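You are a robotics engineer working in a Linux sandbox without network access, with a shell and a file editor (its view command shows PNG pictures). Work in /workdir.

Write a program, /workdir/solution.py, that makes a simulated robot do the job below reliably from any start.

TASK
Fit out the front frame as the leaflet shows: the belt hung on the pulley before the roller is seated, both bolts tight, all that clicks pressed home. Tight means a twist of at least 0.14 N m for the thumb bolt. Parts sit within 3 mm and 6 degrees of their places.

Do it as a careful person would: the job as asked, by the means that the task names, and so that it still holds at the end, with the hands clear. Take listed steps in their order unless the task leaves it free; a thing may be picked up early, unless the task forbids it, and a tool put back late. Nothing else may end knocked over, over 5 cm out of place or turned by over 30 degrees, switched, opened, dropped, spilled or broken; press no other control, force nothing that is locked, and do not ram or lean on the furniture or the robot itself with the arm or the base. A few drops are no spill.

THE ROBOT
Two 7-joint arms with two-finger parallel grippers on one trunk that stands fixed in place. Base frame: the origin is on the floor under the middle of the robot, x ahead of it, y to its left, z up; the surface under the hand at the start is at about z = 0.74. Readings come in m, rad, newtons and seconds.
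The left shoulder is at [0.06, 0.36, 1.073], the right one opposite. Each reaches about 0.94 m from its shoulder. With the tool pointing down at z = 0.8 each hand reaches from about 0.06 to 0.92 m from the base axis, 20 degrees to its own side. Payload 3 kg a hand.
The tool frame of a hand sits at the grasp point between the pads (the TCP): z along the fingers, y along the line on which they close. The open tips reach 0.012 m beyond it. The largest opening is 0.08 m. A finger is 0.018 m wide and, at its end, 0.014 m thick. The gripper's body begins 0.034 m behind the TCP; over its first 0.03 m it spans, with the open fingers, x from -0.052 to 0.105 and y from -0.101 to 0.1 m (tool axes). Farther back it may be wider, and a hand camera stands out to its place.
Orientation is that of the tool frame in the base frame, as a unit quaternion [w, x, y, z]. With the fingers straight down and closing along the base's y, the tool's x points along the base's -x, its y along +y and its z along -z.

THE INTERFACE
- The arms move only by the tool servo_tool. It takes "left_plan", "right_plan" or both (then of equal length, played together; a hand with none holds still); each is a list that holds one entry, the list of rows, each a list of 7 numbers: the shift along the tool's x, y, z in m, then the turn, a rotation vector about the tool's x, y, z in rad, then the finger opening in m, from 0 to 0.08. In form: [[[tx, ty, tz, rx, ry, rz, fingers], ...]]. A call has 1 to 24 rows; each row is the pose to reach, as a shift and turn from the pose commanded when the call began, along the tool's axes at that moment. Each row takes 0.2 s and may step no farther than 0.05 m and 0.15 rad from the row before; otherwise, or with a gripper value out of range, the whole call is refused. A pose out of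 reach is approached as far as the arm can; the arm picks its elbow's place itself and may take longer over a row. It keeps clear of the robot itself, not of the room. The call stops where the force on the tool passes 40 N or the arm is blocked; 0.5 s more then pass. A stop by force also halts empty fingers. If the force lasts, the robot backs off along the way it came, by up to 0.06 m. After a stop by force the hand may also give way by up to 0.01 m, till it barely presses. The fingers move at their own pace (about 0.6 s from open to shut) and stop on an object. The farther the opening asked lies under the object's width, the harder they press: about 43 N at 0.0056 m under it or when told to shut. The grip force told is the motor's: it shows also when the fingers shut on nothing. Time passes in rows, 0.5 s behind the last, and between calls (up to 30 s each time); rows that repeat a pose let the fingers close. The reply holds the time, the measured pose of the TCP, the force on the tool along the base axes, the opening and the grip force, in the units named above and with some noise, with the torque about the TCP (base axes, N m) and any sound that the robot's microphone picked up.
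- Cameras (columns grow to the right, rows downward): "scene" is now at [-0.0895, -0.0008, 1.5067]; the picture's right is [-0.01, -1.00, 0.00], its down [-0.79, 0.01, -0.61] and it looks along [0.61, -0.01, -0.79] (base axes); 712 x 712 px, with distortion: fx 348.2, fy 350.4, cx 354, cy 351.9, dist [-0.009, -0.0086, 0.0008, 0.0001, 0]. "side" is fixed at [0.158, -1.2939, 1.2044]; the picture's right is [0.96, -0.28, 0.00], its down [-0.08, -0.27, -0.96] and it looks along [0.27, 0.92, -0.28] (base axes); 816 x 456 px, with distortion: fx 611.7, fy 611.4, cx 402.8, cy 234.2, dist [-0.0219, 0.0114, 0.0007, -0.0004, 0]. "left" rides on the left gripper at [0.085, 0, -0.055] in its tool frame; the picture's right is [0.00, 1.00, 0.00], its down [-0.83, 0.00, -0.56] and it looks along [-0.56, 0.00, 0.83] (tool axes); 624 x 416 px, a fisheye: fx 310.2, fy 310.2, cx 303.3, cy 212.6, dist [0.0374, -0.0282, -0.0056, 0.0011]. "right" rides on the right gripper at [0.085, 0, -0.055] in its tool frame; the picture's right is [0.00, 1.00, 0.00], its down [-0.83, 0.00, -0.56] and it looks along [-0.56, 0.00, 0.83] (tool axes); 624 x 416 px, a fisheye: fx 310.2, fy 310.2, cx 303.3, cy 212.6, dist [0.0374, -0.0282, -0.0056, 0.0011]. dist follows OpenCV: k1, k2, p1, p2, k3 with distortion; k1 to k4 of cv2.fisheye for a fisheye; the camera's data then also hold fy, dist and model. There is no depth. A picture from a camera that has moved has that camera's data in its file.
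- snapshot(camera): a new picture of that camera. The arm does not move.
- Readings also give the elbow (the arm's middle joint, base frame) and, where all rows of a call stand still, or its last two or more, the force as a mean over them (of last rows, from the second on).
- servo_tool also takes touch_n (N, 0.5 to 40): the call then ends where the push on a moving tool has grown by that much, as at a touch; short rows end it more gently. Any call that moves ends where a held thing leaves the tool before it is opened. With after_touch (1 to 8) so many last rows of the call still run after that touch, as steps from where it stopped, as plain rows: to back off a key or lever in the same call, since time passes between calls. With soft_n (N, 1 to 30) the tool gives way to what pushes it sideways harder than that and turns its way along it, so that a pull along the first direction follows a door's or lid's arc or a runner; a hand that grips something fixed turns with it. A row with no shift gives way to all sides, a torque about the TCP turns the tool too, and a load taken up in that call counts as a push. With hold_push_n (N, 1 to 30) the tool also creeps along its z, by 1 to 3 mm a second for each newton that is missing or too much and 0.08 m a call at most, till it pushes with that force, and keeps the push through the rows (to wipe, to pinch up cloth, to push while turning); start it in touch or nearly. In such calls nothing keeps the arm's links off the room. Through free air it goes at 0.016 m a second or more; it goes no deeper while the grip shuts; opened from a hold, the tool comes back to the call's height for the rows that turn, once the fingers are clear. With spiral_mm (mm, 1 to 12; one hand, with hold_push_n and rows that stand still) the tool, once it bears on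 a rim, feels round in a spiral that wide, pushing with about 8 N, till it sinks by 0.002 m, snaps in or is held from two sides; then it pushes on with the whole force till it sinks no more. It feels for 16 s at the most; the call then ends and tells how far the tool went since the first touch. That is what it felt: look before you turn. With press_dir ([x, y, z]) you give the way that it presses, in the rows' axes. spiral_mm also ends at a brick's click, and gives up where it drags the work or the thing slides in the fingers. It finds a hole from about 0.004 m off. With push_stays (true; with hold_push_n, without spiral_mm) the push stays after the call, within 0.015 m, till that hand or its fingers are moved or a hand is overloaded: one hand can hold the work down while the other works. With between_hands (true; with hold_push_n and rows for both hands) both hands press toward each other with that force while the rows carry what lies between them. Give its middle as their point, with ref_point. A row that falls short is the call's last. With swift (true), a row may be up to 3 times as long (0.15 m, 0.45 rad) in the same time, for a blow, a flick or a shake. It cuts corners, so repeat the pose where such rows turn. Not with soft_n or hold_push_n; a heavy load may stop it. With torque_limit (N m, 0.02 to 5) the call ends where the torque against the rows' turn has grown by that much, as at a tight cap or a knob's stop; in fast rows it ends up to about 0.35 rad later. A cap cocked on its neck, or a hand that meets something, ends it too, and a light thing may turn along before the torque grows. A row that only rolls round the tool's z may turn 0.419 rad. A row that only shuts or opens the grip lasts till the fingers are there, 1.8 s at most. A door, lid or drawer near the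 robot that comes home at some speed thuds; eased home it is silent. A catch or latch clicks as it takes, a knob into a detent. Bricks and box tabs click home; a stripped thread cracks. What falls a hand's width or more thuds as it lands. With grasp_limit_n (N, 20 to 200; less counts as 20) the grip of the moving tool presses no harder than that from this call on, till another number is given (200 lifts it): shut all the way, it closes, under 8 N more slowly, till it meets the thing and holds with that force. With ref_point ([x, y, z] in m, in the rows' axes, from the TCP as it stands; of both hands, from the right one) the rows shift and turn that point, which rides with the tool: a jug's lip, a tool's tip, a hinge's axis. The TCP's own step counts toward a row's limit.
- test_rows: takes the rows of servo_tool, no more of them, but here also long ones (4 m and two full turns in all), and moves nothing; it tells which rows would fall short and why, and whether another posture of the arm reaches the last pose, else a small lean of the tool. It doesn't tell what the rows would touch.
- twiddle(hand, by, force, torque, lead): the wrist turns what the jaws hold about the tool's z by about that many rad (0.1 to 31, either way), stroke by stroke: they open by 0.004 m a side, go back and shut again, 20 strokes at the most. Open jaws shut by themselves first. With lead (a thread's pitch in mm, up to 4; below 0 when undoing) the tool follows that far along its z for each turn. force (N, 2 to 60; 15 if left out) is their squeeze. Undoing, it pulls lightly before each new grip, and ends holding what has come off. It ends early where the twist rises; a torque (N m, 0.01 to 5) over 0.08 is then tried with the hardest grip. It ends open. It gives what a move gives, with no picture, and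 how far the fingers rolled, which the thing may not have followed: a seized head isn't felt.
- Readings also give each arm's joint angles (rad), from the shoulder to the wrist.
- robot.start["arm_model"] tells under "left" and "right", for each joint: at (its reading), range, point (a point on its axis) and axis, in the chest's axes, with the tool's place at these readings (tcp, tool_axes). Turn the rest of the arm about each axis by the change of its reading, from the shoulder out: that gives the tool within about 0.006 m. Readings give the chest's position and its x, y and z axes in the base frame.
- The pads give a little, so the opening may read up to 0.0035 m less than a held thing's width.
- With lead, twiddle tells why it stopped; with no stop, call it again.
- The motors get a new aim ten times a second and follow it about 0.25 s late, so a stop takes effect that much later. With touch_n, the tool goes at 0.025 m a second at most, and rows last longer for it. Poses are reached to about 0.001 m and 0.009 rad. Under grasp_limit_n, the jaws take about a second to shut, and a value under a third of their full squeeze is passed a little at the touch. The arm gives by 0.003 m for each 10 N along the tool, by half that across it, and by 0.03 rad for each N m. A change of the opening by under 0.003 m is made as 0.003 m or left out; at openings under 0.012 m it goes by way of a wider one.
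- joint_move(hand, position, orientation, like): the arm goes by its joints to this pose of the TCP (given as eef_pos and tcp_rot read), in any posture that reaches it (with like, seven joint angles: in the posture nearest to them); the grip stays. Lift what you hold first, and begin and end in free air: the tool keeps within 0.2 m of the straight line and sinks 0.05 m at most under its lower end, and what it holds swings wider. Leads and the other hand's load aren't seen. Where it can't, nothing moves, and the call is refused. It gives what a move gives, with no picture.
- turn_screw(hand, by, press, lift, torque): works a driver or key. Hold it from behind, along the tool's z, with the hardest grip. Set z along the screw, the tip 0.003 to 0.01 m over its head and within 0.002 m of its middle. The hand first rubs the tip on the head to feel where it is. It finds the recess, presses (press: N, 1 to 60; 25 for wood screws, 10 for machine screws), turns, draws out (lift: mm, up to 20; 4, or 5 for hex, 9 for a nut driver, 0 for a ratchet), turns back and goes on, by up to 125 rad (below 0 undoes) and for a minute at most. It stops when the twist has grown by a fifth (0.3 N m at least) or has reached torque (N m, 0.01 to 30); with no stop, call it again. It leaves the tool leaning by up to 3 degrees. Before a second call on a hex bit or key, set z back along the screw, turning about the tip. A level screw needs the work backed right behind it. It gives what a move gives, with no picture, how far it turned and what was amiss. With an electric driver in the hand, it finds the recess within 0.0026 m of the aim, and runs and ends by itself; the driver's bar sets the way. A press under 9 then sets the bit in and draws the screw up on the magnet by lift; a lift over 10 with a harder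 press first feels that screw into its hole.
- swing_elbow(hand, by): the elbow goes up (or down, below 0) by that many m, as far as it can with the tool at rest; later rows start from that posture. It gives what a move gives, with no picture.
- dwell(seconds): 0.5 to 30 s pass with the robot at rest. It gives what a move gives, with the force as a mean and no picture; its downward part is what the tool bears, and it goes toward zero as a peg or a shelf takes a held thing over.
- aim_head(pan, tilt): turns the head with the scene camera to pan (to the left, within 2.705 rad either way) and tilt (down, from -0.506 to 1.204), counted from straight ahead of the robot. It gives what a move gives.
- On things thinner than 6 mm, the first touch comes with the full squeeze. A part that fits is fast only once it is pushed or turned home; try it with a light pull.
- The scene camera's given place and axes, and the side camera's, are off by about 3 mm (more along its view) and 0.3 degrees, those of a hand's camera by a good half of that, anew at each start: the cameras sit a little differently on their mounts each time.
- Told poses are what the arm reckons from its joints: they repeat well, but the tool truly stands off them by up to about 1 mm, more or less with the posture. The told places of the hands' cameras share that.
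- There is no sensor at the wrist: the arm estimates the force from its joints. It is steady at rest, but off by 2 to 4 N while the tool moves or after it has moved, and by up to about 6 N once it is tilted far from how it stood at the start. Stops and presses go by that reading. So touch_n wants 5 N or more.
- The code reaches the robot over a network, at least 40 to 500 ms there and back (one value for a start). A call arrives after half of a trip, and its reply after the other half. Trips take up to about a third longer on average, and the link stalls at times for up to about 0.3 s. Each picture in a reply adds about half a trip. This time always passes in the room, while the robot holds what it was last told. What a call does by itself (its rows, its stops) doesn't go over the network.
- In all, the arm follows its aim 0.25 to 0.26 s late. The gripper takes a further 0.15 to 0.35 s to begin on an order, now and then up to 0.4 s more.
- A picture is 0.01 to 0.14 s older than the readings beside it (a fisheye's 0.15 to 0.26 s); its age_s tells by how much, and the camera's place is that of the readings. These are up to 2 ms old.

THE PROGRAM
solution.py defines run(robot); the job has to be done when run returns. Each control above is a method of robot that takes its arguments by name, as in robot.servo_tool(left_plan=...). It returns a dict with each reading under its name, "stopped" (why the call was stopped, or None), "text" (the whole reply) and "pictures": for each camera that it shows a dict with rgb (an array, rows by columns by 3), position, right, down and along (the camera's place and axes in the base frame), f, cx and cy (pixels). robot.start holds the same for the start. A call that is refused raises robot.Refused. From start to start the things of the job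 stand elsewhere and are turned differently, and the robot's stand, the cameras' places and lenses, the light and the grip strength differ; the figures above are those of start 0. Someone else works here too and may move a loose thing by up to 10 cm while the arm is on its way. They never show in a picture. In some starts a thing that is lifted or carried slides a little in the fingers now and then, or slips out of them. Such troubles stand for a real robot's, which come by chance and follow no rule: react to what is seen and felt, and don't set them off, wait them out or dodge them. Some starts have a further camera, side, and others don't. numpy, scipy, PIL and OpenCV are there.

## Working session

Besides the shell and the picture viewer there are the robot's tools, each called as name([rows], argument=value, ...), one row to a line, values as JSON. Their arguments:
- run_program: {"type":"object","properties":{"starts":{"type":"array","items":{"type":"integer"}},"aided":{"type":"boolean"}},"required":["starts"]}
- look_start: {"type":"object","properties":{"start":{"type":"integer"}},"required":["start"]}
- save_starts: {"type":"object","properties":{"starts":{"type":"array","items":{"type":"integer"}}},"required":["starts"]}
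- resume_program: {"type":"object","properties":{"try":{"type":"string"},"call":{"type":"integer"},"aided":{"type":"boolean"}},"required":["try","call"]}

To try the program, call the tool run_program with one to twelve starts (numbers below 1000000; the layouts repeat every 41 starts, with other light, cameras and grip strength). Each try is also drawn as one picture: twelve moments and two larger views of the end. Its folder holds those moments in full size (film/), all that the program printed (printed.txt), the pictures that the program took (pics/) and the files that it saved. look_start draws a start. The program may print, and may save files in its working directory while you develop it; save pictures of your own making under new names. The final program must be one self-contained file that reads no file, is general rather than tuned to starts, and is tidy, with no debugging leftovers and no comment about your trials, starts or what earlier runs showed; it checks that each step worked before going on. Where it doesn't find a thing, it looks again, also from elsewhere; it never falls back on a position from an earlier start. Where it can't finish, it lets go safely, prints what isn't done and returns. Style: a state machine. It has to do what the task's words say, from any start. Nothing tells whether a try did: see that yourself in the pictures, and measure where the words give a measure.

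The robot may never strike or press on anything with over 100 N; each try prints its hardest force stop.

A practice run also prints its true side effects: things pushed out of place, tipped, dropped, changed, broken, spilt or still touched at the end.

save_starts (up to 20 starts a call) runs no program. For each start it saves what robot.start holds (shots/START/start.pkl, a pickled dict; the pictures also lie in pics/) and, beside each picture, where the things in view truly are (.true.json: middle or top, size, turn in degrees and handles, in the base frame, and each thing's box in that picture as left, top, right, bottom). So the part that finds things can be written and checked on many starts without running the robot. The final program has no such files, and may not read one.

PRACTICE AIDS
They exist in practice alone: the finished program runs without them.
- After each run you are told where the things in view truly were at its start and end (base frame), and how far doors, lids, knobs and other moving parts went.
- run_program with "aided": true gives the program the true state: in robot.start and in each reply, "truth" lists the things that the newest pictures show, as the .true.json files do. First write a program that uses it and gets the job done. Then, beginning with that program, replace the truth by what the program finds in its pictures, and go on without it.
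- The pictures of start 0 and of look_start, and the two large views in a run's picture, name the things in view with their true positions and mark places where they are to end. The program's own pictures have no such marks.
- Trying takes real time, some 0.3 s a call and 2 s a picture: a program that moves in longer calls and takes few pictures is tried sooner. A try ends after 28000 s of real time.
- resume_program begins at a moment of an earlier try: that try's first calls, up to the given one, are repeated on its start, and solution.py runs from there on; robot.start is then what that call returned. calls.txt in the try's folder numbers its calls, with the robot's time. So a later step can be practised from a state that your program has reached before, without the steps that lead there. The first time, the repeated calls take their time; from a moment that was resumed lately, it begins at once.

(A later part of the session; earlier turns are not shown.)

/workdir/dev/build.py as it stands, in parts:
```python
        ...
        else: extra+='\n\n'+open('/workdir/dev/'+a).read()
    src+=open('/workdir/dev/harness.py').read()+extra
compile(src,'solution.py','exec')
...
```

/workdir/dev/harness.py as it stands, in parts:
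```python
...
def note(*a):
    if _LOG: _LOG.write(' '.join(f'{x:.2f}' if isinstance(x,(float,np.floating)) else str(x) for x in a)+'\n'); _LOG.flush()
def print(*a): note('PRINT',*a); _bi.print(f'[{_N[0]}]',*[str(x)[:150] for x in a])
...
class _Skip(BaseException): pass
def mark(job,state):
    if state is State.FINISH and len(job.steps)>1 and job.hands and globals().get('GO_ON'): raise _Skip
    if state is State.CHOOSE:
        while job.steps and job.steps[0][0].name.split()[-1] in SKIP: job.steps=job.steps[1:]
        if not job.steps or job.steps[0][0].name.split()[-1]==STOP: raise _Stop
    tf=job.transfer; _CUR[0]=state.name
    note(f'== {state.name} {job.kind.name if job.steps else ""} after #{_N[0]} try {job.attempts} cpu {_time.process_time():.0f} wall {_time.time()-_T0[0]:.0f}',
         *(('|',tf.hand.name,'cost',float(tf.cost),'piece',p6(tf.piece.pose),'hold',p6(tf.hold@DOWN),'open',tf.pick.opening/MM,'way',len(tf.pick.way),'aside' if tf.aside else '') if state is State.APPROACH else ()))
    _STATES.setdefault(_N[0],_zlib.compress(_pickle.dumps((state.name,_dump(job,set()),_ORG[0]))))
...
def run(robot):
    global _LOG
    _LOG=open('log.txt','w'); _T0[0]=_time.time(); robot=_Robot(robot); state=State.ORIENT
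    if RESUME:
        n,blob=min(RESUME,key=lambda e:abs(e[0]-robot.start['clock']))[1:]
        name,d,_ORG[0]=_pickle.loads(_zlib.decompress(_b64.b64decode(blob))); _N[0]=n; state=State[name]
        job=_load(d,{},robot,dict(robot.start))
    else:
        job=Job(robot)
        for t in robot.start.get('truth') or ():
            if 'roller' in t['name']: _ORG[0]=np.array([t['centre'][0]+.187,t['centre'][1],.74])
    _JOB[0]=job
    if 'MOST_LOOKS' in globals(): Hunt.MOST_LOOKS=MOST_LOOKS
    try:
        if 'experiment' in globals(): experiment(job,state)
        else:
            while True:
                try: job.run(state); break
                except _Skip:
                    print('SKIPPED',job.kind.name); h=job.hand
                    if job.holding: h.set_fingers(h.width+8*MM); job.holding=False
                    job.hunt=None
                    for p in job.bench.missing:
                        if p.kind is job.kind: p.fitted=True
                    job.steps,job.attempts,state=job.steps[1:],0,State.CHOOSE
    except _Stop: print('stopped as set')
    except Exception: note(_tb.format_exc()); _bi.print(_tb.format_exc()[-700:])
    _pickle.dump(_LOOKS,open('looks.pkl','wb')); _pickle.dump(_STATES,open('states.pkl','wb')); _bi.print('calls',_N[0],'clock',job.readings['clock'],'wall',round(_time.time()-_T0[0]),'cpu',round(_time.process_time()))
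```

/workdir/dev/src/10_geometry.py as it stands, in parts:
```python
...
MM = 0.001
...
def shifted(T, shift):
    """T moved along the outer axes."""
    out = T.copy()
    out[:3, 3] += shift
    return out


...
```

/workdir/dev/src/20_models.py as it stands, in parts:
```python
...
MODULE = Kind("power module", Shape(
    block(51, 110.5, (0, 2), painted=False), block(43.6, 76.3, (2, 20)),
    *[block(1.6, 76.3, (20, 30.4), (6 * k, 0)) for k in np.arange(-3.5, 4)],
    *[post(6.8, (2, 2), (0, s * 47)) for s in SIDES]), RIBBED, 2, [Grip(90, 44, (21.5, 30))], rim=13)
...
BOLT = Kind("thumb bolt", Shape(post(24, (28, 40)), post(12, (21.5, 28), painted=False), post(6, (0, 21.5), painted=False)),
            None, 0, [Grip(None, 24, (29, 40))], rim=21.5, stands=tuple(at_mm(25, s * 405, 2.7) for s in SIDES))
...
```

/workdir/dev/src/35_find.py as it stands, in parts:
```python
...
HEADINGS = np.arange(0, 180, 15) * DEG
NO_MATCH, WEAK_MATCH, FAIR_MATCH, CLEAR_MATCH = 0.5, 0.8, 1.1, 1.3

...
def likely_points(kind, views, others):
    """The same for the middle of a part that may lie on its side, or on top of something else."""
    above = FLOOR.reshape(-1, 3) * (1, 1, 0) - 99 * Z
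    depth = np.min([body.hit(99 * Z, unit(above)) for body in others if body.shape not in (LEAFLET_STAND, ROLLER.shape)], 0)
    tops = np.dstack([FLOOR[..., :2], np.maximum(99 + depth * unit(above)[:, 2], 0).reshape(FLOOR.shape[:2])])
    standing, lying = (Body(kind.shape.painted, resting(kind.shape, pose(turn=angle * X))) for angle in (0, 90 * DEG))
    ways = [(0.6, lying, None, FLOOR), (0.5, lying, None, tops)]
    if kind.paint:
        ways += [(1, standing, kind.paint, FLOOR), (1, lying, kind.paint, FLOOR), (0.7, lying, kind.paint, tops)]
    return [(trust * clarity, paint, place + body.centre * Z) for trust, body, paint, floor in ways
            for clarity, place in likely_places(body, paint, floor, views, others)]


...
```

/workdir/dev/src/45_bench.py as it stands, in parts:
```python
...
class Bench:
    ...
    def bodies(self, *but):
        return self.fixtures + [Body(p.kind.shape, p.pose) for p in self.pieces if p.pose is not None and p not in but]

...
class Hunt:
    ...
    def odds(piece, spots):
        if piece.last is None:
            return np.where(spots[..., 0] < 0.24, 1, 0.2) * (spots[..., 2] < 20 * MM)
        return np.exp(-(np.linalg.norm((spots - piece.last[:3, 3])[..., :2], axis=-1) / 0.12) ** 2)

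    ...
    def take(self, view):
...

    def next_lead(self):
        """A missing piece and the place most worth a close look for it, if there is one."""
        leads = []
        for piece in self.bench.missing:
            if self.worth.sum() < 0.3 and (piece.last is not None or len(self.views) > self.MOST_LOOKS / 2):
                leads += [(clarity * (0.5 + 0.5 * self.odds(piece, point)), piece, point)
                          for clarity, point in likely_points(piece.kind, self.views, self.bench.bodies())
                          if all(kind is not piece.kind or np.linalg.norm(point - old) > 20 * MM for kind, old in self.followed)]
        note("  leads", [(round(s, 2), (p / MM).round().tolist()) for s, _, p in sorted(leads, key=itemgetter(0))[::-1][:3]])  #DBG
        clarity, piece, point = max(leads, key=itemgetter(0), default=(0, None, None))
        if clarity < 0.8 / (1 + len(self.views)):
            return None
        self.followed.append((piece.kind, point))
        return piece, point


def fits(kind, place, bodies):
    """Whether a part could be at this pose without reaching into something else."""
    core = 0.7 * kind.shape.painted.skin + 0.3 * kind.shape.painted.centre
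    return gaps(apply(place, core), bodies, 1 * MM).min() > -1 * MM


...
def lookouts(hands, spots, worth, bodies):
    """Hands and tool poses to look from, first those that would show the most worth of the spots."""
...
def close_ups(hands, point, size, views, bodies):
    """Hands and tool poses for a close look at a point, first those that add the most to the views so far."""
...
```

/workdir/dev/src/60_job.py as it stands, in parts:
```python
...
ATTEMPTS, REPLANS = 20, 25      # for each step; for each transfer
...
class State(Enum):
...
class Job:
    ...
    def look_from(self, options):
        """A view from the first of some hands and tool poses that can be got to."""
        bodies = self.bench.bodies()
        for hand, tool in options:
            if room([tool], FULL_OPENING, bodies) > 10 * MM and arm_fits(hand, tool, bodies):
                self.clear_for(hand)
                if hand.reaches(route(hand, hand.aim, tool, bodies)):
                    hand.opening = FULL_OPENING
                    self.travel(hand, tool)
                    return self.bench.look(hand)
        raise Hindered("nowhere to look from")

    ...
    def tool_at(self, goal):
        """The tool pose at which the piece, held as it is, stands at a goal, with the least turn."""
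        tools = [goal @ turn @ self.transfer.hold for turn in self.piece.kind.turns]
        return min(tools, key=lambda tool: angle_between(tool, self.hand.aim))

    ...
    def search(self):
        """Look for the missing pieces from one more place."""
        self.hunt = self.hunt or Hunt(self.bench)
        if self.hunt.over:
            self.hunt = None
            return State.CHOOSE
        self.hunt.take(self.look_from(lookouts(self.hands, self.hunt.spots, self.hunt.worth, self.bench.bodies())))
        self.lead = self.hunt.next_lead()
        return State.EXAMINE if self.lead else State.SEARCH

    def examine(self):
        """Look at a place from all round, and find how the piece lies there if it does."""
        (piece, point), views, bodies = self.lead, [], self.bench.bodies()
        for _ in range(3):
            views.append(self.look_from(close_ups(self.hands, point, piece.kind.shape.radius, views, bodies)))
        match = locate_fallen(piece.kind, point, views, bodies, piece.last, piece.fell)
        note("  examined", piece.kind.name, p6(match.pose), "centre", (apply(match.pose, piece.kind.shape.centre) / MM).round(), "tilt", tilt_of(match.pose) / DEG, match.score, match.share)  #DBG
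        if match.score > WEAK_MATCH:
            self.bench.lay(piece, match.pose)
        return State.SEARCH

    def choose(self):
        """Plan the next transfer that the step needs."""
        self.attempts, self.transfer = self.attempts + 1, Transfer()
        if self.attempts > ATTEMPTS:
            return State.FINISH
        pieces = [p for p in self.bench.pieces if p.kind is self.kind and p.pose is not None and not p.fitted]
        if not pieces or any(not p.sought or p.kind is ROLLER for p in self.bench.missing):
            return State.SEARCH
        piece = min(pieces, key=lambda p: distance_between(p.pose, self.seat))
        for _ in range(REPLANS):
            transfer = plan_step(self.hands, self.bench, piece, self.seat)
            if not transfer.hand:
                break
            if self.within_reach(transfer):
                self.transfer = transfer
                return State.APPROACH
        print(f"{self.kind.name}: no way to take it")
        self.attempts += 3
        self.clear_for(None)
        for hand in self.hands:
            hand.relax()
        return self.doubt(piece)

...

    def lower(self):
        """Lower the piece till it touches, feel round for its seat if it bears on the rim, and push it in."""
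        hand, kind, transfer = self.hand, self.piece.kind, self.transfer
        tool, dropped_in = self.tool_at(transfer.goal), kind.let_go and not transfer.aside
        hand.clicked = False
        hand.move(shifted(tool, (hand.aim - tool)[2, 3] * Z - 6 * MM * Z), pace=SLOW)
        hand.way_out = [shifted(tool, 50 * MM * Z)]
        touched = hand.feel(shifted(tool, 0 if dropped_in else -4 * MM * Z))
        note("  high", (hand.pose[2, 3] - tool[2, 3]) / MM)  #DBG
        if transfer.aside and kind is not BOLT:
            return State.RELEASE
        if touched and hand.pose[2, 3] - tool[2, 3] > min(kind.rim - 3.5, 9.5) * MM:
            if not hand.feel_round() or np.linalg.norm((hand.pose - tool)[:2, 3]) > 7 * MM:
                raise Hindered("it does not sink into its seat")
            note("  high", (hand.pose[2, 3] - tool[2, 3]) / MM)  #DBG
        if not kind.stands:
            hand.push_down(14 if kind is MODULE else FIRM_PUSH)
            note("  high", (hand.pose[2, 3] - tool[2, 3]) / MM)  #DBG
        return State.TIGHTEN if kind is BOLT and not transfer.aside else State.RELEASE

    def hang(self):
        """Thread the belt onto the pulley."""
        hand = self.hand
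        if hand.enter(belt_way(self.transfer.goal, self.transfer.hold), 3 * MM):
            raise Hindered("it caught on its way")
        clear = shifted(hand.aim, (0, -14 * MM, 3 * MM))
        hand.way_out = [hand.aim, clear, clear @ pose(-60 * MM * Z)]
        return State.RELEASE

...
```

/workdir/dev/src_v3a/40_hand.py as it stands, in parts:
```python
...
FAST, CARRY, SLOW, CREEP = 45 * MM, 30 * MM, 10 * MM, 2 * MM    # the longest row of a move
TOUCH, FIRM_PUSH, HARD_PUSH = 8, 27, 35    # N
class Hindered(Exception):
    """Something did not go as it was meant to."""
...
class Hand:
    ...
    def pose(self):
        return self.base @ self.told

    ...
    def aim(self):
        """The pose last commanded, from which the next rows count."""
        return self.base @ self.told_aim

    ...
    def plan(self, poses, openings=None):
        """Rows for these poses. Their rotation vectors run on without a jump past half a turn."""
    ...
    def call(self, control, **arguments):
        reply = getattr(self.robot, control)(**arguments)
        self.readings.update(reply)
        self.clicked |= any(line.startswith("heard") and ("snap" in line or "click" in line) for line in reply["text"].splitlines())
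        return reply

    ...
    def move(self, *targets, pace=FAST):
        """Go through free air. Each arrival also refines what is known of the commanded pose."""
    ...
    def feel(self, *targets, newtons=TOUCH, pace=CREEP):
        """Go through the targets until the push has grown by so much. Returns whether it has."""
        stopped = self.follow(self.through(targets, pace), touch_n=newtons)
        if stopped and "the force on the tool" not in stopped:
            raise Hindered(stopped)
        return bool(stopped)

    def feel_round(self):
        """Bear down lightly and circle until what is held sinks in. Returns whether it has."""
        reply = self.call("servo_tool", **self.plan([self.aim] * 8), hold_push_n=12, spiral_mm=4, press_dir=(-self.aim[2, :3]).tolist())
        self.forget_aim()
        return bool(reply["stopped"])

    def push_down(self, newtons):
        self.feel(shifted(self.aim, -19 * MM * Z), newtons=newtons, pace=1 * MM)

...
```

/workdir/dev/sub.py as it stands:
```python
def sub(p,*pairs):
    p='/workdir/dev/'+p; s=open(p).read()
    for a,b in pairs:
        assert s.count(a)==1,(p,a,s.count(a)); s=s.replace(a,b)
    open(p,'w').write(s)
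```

```bash
cd /workdir/dev; export OMP_NUM_THREADS=1; python - <<'EOF'
from sub import sub
def swap(f,a,b,new): s=open(f).read(); i=s.index(a); j=s.index(b,i+5); open(f,'w').write(s[:i]+new+s[j:])
swap('src/45_bench.py','    def next_lead(','def fits(','''    def next_lead(self):
        """A missing piece and the place most worth a close look for it, if there is one. A cue that has misled counts less."""
        leads = []
        for piece in self.bench.missing:
            if self.worth.sum() < 0.3 and (piece.last is not None or len(self.views) > self.MOST_LOOKS / 2):
                followed = [(cue, point) for kind, cue, point in self.followed if kind is piece.kind]
                for clarity, cue, point in likely_points(piece.kind, self.views, self.bench.bodies()):
                    clarity *= 0.5 + 0.5 * self.odds(piece, point)
                    if clarity > 0.8 / (1 + len(self.views)) and all(np.linalg.norm(point - old) > 20 * MM for _, old in followed):
                        leads.append((clarity * 0.85 ** sum(old is cue for old, _ in followed), piece, cue, point))
        note("  leads", [(round(float(s), 2), (p / MM).round().tolist()) for s, *_, p in sorted(leads, key=itemgetter(0))[::-1][:3]])  #DBG
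        if not leads:
            return None
        _, piece, cue, point = max(leads, key=itemgetter(0))
        self.followed.append((piece.kind, cue, point))
        return piece, point


''')
sub('src/35_find.py',('''"""The same for the middle of a part that may lie on its side, or on top of something else."""''','''"""The same for the middle of a part that may lie on its side or on top of something else: clarity, cue and point."""'''),
("0.5, 0.8, 1.1, 1.3","0.5, 0.9, 1.1, 1.3"))
sub('src/40_hand.py',('''    def feel_round(self):
        """Bear down lightly and circle until what is held sinks in. Returns whether it has."""
        reply = self.call("servo_tool", **self.plan([self.aim] * 8), hold_push_n=12, spiral_mm=4, press_dir=(-self.aim[2, :3]).tolist())''',
'''    def feel_round(self, radius_mm):
        """Bear down lightly and circle until what is held sinks in. Returns whether it has."""
        reply = self.call("servo_tool", **self.plan([self.aim] * 8), hold_push_n=12, spiral_mm=radius_mm,
                          press_dir=(-self.aim[2, :3]).tolist())'''))
swap('src/60_job.py','    def lower(','    def hang(','''    def lower(self):
        """Lower the piece till it touches, feel round for its seat if it bears on the rim, and push it in."""
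        def on_rim():
            note("  high", (hand.pose[2, 3] - tool[2, 3]) / MM)  #DBG
            return hand.pose[2, 3] - tool[2, 3] > min(kind.rim - 3.5, 9.5) * MM

        hand, kind, transfer = self.hand, self.piece.kind, self.transfer
        tool, dropped_in = self.tool_at(transfer.goal), kind.let_go and not transfer.aside
        above = shifted(tool, (hand.aim - tool)[2, 3] * Z - 6 * MM * Z)
        for radius_mm in 4, 7:
            hand.move(above, pace=SLOW)
            hand.clicked, hand.way_out = False, [shifted(tool, 50 * MM * Z)]
            touched = hand.feel(shifted(tool, 0 if dropped_in else -4 * MM * Z))
            if transfer.aside and kind is not BOLT:
                return State.RELEASE
            if touched and on_rim() and not hand.feel_round(radius_mm):
                continue
            if not kind.stands:
                hand.push_down(14 if kind is MODULE else FIRM_PUSH)
            if hand.clicked or not on_rim() and np.linalg.norm((hand.pose - tool)[:2, 3]) < 8 * MM:
                return State.TIGHTEN if kind is BOLT and not transfer.aside else State.RELEASE
        raise Hindered("it does not sink into its seat")

''')
sub('src/60_job.py',('''        """A view from the first of some hands and tool poses that can be got to."""''','''        """A view from the first of some hands and tool poses that can be got to, if any can."""'''),
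('''        raise Hindered("nowhere to look from")''','''        return None'''),
('''        if self.hunt.over:
            self.hunt = None
            return State.CHOOSE
        self.hunt.take(self.look_from(lookouts(self.hands, self.hunt.spots, self.hunt.worth, self.bench.bodies())))
''','''        view = not self.hunt.over and self.look_from(lookouts(self.hands, self.hunt.spots, self.hunt.worth, self.bench.bodies()))
        if not view:
            self.hunt = None
            self.attempts += 0 if any(piece.kind is self.kind for piece in self.bench.loose) else ATTEMPTS // 2
            return State.CHOOSE
        self.hunt.take(view)
'''),
('''        for _ in range(3):
            views.append(self.look_from(close_ups(self.hands, point, piece.kind.shape.radius, views, bodies)))
''','''        for _ in range(3):
            views.append(self.look_from(close_ups(self.hands, point, piece.kind.shape.radius, views, bodies)))
            if not views[-1]:
                return State.SEARCH
'''),
("        if match.score > WEAK_MATCH:","        if match.score > WEAK_MATCH and match.share > 0.4:"),
("        pieces = [p for p in self.bench.pieces if p.kind is self.kind and p.pose is not None and not p.fitted]","        pieces = [piece for piece in self.bench.loose if piece.kind is self.kind]"))
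sub('harness.py',("def mark(job,state):\n","""def _save(): _pickle.dump(_LOOKS,open('looks.pkl','wb')); _pickle.dump(_STATES,open('states.pkl','wb'))
def mark(job,state):
    if _N[0]>globals().get('CAP',1100): raise _Stop
    if state is State.CHOOSE: _save()
"""),("    _pickle.dump(_LOOKS,open('looks.pkl','wb')); _pickle.dump(_STATES,open('states.pkl','wb')); _bi.print(","    _save(); _bi.print("))
EOF
python build.py GO_ON=1 ATTEMPTS=12 MOST_LOOKS=12
```

```text
2318 lines
```

run_program(starts=[7,8,9,14], aided=true)

```text
start 7: the program ran to its end; ended at 2977 s after 998 calls; force stops 5, the hardest at 40 N; side effects: none; picture: runs/021_start7/film.png
truly, at the start (base frame, m): drive roller middle [0.313, -0.015, 0.813], turned -90.0 degrees; ribbed belt middle [0.324, -0.406, 0.744], turned -90.0 degrees; frame wheel middle [0.44, 0.39, 0.769], turned -90.0 degrees; motor pad middle [0.598, 0.353, 0.749], turned -112.0 degrees; frame wheel middle [0.44, -0.42, 0.769], turned -90.0 degrees; motor pad middle [0.64, -0.356, 0.749], turned -78.0 degrees; finned power module middle [0.313, 0.348, 0.755], turned -81.0 degrees; capacitor middle [0.377, 0.415, 0.758], turned -86.0 degrees; cord grommet middle [0.334, 0.198, 0.751], turned -11.0 degrees; wheel hood middle [0.455, 0.266, 0.754], turned -94.0 degrees; deck cushion middle [0.593, 0.255, 0.747], turned -69.0 degrees; corner bumper middle [0.679, 0.279, 0.75], turned -66.0 degrees; thumb bolt middle [0.525, 0.39, 0.763], turned -90.0 degrees; wheel hood middle [0.449, -0.359, 0.754], turned -100.0 degrees; deck cushion middle [0.533, -0.325, 0.747], turned -111.0 degrees; corner bumper middle [0.467, -0.293, 0.75], turned -119.0 degrees
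truly, at the end (base frame, m): drive roller middle [0.44, -0.015, 0.814], turned -90.0 degrees; ribbed belt middle [0.437, -0.184, 0.783], turned -25.0 degrees; frame wheel middle [0.539, 0.226, 0.785], turned -90.0 degrees; motor pad middle [0.548, -0.124, 0.783], turned -92.0 degrees; frame wheel middle [0.541, -0.256, 0.785], turned -90.0 degrees; motor pad middle [0.548, -0.055, 0.783], turned -63.0 degrees; finned power module middle [0.542, 0.117, 0.789], turned -90.0 degrees; capacitor middle [0.542, 0.015, 0.792], turned -176.0 degrees; cord grommet middle [0.599, -0.015, 0.809], turned 90.0 degrees; wheel hood middle [0.54, 0.226, 0.804], turned 90.0 degrees; deck cushion middle [0.398, 0.195, 0.817], turned 98.0 degrees; corner bumper middle [0.6, 0.183, 0.82], turned -130.0 degrees; thumb bolt middle [0.44, 0.195, 0.816], turned -120.0 degrees; wheel hood middle [0.54, -0.256, 0.804], turned -90.0 degrees; deck cushion middle [0.398, -0.225, 0.817], turned -156.0 degrees; corner bumper middle [0.6, -0.213, 0.82], turned -147.0 degrees
[166] breaker, grasp: the fingers closed to 0 mm
[243] breaker, carry: stopped in row 5 (left hand): the held thing left the tool; the commanded pose is now the measured one
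[334] cord grommet, carry: stopped in row 4 (left hand): the held thing left the tool; the commanded pose is now the measured one
[466] hood, carry: it has slid too far in the fingers
[489] hood, carry: stopped in row 7 (left hand): the held thing left the tool; the commanded pose is now the measured one
[547] belt: no way to take it
[560] belt: no way to take it
[576] belt: no way to take it
[592] SKIPPED belt
[817] SKIPPED thumb bolt
[997] Not done: belt, thumb bolt
calls 998 clock 2976.9 wall 2218 cpu 361

start 8: the program ran to its end; ended at 2555 s after 898 calls; force stops 16, the hardest at 49 N; side effects: none; picture: runs/021_start8/film.png
truly, at the start (base frame, m): drive roller middle [0.313, -0.015, 0.813], turned -90.0 degrees; ribbed belt middle [0.323, -0.424, 0.744], turned -92.0 degrees; frame wheel middle [0.44, 0.39, 0.769], turned -90.0 degrees; motor pad middle [0.647, 0.393, 0.749], turned -83.0 degrees; frame wheel middle [0.44, -0.42, 0.769], turned -90.0 degrees; motor pad middle [0.573, -0.438, 0.749], turned -105.0 degrees; finned power module middle [0.299, 0.363, 0.755], turned -77.0 degrees; capacitor middle [0.373, 0.36, 0.758], turned -99.0 degrees; cord grommet middle [0.345, 0.211, 0.751], turned -17.0 degrees; wheel hood middle [0.471, 0.274, 0.754], turned -100.0 degrees; deck cushion middle [0.55, 0.278, 0.747], turned -87.0 degrees; corner bumper middle [0.656, 0.305, 0.75], turned -101.0 degrees; thumb bolt middle [0.525, 0.39, 0.763], turned -90.0 degrees; wheel hood middle [0.433, -0.34, 0.754], turned -107.0 degrees; deck cushion middle [0.592, -0.293, 0.747], turned -118.0 degrees; corner bumper middle [0.643, -0.348, 0.75], turned -110.0 degrees
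truly, at the end (base frame, m): drive roller middle [0.44, -0.015, 0.814], turned -90.0 degrees; ribbed belt middle [0.447, -0.2, 0.79], turned 6.0 degrees; frame wheel middle [0.54, 0.226, 0.785], turned -90.0 degrees; motor pad middle [0.548, -0.125, 0.783], turned 124.0 degrees; frame wheel middle [0.541, -0.256, 0.785], turned -90.0 degrees; motor pad middle [0.548, -0.055, 0.783], turned -93.0 degrees; finned power module middle [0.542, 0.116, 0.789], turned -90.0 degrees; capacitor middle [0.542, 0.015, 0.792], turned -159.0 degrees; cord grommet middle [0.6, -0.014, 0.809], turned -90.0 degrees; wheel hood middle [0.54, 0.226, 0.804], turned 90.0 degrees; deck cushion middle [0.398, 0.195, 0.817], turned 177.0 degrees; corner bumper middle [0.6, 0.183, 0.82], turned -56.0 degrees; thumb bolt middle [0.44, 0.195, 0.816], turned -123.0 degrees; wheel hood middle [0.54, -0.256, 0.804], turned -90.0 degrees; deck cushion middle [0.398, -0.225, 0.817], turned -40.0 degrees; corner bumper middle [0.6, -0.213, 0.82], turned -141.0 degrees
[140] breaker, carry: stopped in row 13 (left hand): the held thing left the tool; the commanded pose is now the measured one
[426] belt, grasp: stopped in row 16 (right hand): the arm was blocked (forearm on something outside); the commanded pose is now the measured one
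[705] SKIPPED thumb bolt
[897] Not done: thumb bolt
calls 898 clock 2554.9 wall 1927 cpu 143

start 9: the program ran to its end; ended at 3079 s after 1102 calls; force stops 2, the hardest at 40 N; side effects: none; picture: runs/021_start9/film.png
truly, at the start (base frame, m): drive roller middle [0.313, -0.015, 0.813], turned -90.0 degrees; ribbed belt middle [0.314, -0.401, 0.744], turned -104.0 degrees; frame wheel middle [0.44, 0.39, 0.769], turned -90.0 degrees; motor pad middle [0.728, 0.378, 0.749], turned -69.0 degrees; frame wheel middle [0.44, -0.42, 0.769], turned -90.0 degrees; motor pad middle [0.68, -0.304, 0.749], turned -72.0 degrees; finned power module middle [0.293, 0.371, 0.755], turned -81.0 degrees; capacitor middle [0.374, 0.366, 0.758], turned -74.0 degrees; cord grommet middle [0.383, 0.263, 0.751], turned -15.0 degrees; wheel hood middle [0.459, 0.281, 0.754], turned -79.0 degrees; deck cushion middle [0.527, 0.302, 0.747], turned -106.0 degrees; corner bumper middle [0.586, 0.326, 0.75], turned -110.0 degrees; thumb bolt middle [0.525, 0.39, 0.763], turned -90.0 degrees; wheel hood middle [0.436, -0.302, 0.754], turned -64.0 degrees; deck cushion middle [0.555, -0.273, 0.747], turned -97.0 degrees; corner bumper middle [0.597, -0.358, 0.75], turned -107.0 degrees
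truly, at the end (base frame, m): drive roller middle [0.44, -0.015, 0.814], turned -90.0 degrees; ribbed belt middle [0.435, -0.175, 0.802], turned 2.0 degrees; frame wheel middle [0.54, 0.226, 0.785], turned -90.0 degrees; motor pad middle [0.548, -0.125, 0.783], turned -55.0 degrees; frame wheel middle [0.541, -0.256, 0.785], turned -90.0 degrees; motor pad middle [0.548, -0.055, 0.783], turned -44.0 degrees; finned power module middle [0.542, 0.116, 0.789], turned -90.0 degrees; capacitor middle [0.542, 0.015, 0.792], turned -134.0 degrees; cord grommet middle [0.6, -0.015, 0.809], turned -90.0 degrees; wheel hood middle [0.54, 0.226, 0.804], turned -90.0 degrees; deck cushion middle [0.527, 0.302, 0.747], turned -106.0 degrees; corner bumper middle [0.586, 0.326, 0.75], turned -110.0 degrees; thumb bolt middle [0.44, 0.195, 0.816], turned -120.0 degrees; wheel hood middle [0.54, -0.256, 0.804], turned 90.0 degrees; deck cushion middle [0.555, -0.273, 0.747], turned -97.0 degrees; corner bumper middle [0.597, -0.358, 0.75], turned -107.0 degrees
[224] hood, carry: stopped in row 5 (right hand): the held thing left the tool; the commanded pose is now the measured one
[417] belt: no way to take it
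[430] belt: no way to take it
[444] belt: no way to take it
[457] SKIPPED belt
[527] thumb bolt, carry: stopped in row 6 (right hand): the held thing left the tool; the commanded pose is now the measured one
[706] thumb bolt: no way to take it
[736] thumb bolt: no way to take it
[929] SKIPPED thumb bolt
[1102] stopped as set
calls 1102 clock 3078.4 wall 2448 cpu 553

start 14: the program ran to its end; ended at 1669 s after 592 calls; force stops 8, the hardest at 41 N; side effects: none; picture: runs/021_start14/film.png
truly, at the start (base frame, m): drive roller middle [0.313, -0.015, 0.813], turned -90.0 degrees; ribbed belt middle [0.322, -0.387, 0.744], turned -97.0 degrees; frame wheel middle [0.44, 0.39, 0.769], turned -90.0 degrees; motor pad middle [0.649, 0.399, 0.749], turned -121.0 degrees; frame wheel middle [0.44, -0.42, 0.769], turned -90.0 degrees; motor pad middle [0.586, -0.438, 0.749], turned -82.0 degrees; finned power module middle [0.319, 0.368, 0.755], turned -90.0 degrees; capacitor middle [0.377, 0.412, 0.758], turned -76.0 degrees; cord grommet middle [0.363, 0.258, 0.751], turned -17.0 degrees; wheel hood middle [0.47, 0.285, 0.754], turned -101.0 degrees; deck cushion middle [0.609, 0.273, 0.747], turned -123.0 degrees; corner bumper middle [0.537, 0.243, 0.75], turned -95.0 degrees; thumb bolt middle [0.525, 0.39, 0.763], turned -90.0 degrees; wheel hood middle [0.445, -0.314, 0.754], turned -83.0 degrees; deck cushion middle [0.6, -0.348, 0.747], turned -65.0 degrees; corner bumper middle [0.606, -0.28, 0.75], turned -122.0 degrees
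truly, at the end (base frame, m): drive roller middle [0.439, -0.015, 0.814], turned -90.0 degrees; ribbed belt middle [0.438, -0.184, 0.783], turned -28.0 degrees; frame wheel middle [0.54, 0.226, 0.785], turned -90.0 degrees; motor pad middle [0.548, -0.125, 0.783], turned -122.0 degrees; frame wheel middle [0.54, -0.256, 0.785], turned -90.0 degrees; motor pad middle [0.548, -0.056, 0.783], turned -82.0 degrees; finned power module middle [0.542, 0.116, 0.789], turned -90.0 degrees; capacitor middle [0.542, 0.015, 0.792], turned -166.0 degrees; cord grommet middle [0.6, -0.015, 0.809], turned -90.0 degrees; wheel hood middle [0.54, 0.226, 0.804], turned 89.0 degrees; deck cushion middle [0.398, 0.195, 0.817], turned -137.0 degrees; corner bumper middle [0.6, 0.183, 0.82], turned 9.0 degrees; thumb bolt middle [0.44, 0.195, 0.816], turned -119.0 degrees; wheel hood middle [0.54, -0.256, 0.804], turned -90.0 degrees; deck cushion middle [0.398, -0.225, 0.817], turned -111.0 degrees; corner bumper middle [0.6, -0.213, 0.82], turned -33.0 degrees
[248] belt, hang: it caught on its way
[591] All parts are fitted.
calls 592 clock 1669.0 wall 1293 cpu 68
```

```bash
cd /workdir/dev; ls; wc -l src/*.py harness.py
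```

```text
a.py
base0.py
br.sh
build.py
drop.py
drops.py
exp1.py
exp2.py
exp3.py
exp4.py
exp5.py
exp6.py
exp7.py
exp8.py
exp_head.py
ff.pkl
ff2.pkl
ff2.py
ff3.pkl
ff3.py
fitframe.py
fp.py
geo.py
hard.pkl
hard.py
harness.py
lg.sh
lib.py
lib0.py
old_geometry.py
old_hand.py
old_plan.py
old_push.py
sh.py
src
src_v2
src_v3a
stats.py
sub.py
t1.py
t10.py
t11.py
t12.py
t13.py
t14.py
t15.py
t16.py
t17.py
t18.py
t19.py
t2.py
t20.py
t21.py
t22.py
t23.py
t24.py
t25.py
t26.py
t27.py
t28.py
t3.py
t4.py
t5.py
t6.py
t7.py
t8.py
t9.py
   325 src/10_geometry.py
   188 src/20_models.py
   274 src/30_vision.py
   239 src/35_find.py
   239 src/40_hand.py
   210 src/45_bench.py
   339 src/50_plan.py
   391 src/60_job.py
   108 harness.py
  2313 total
```

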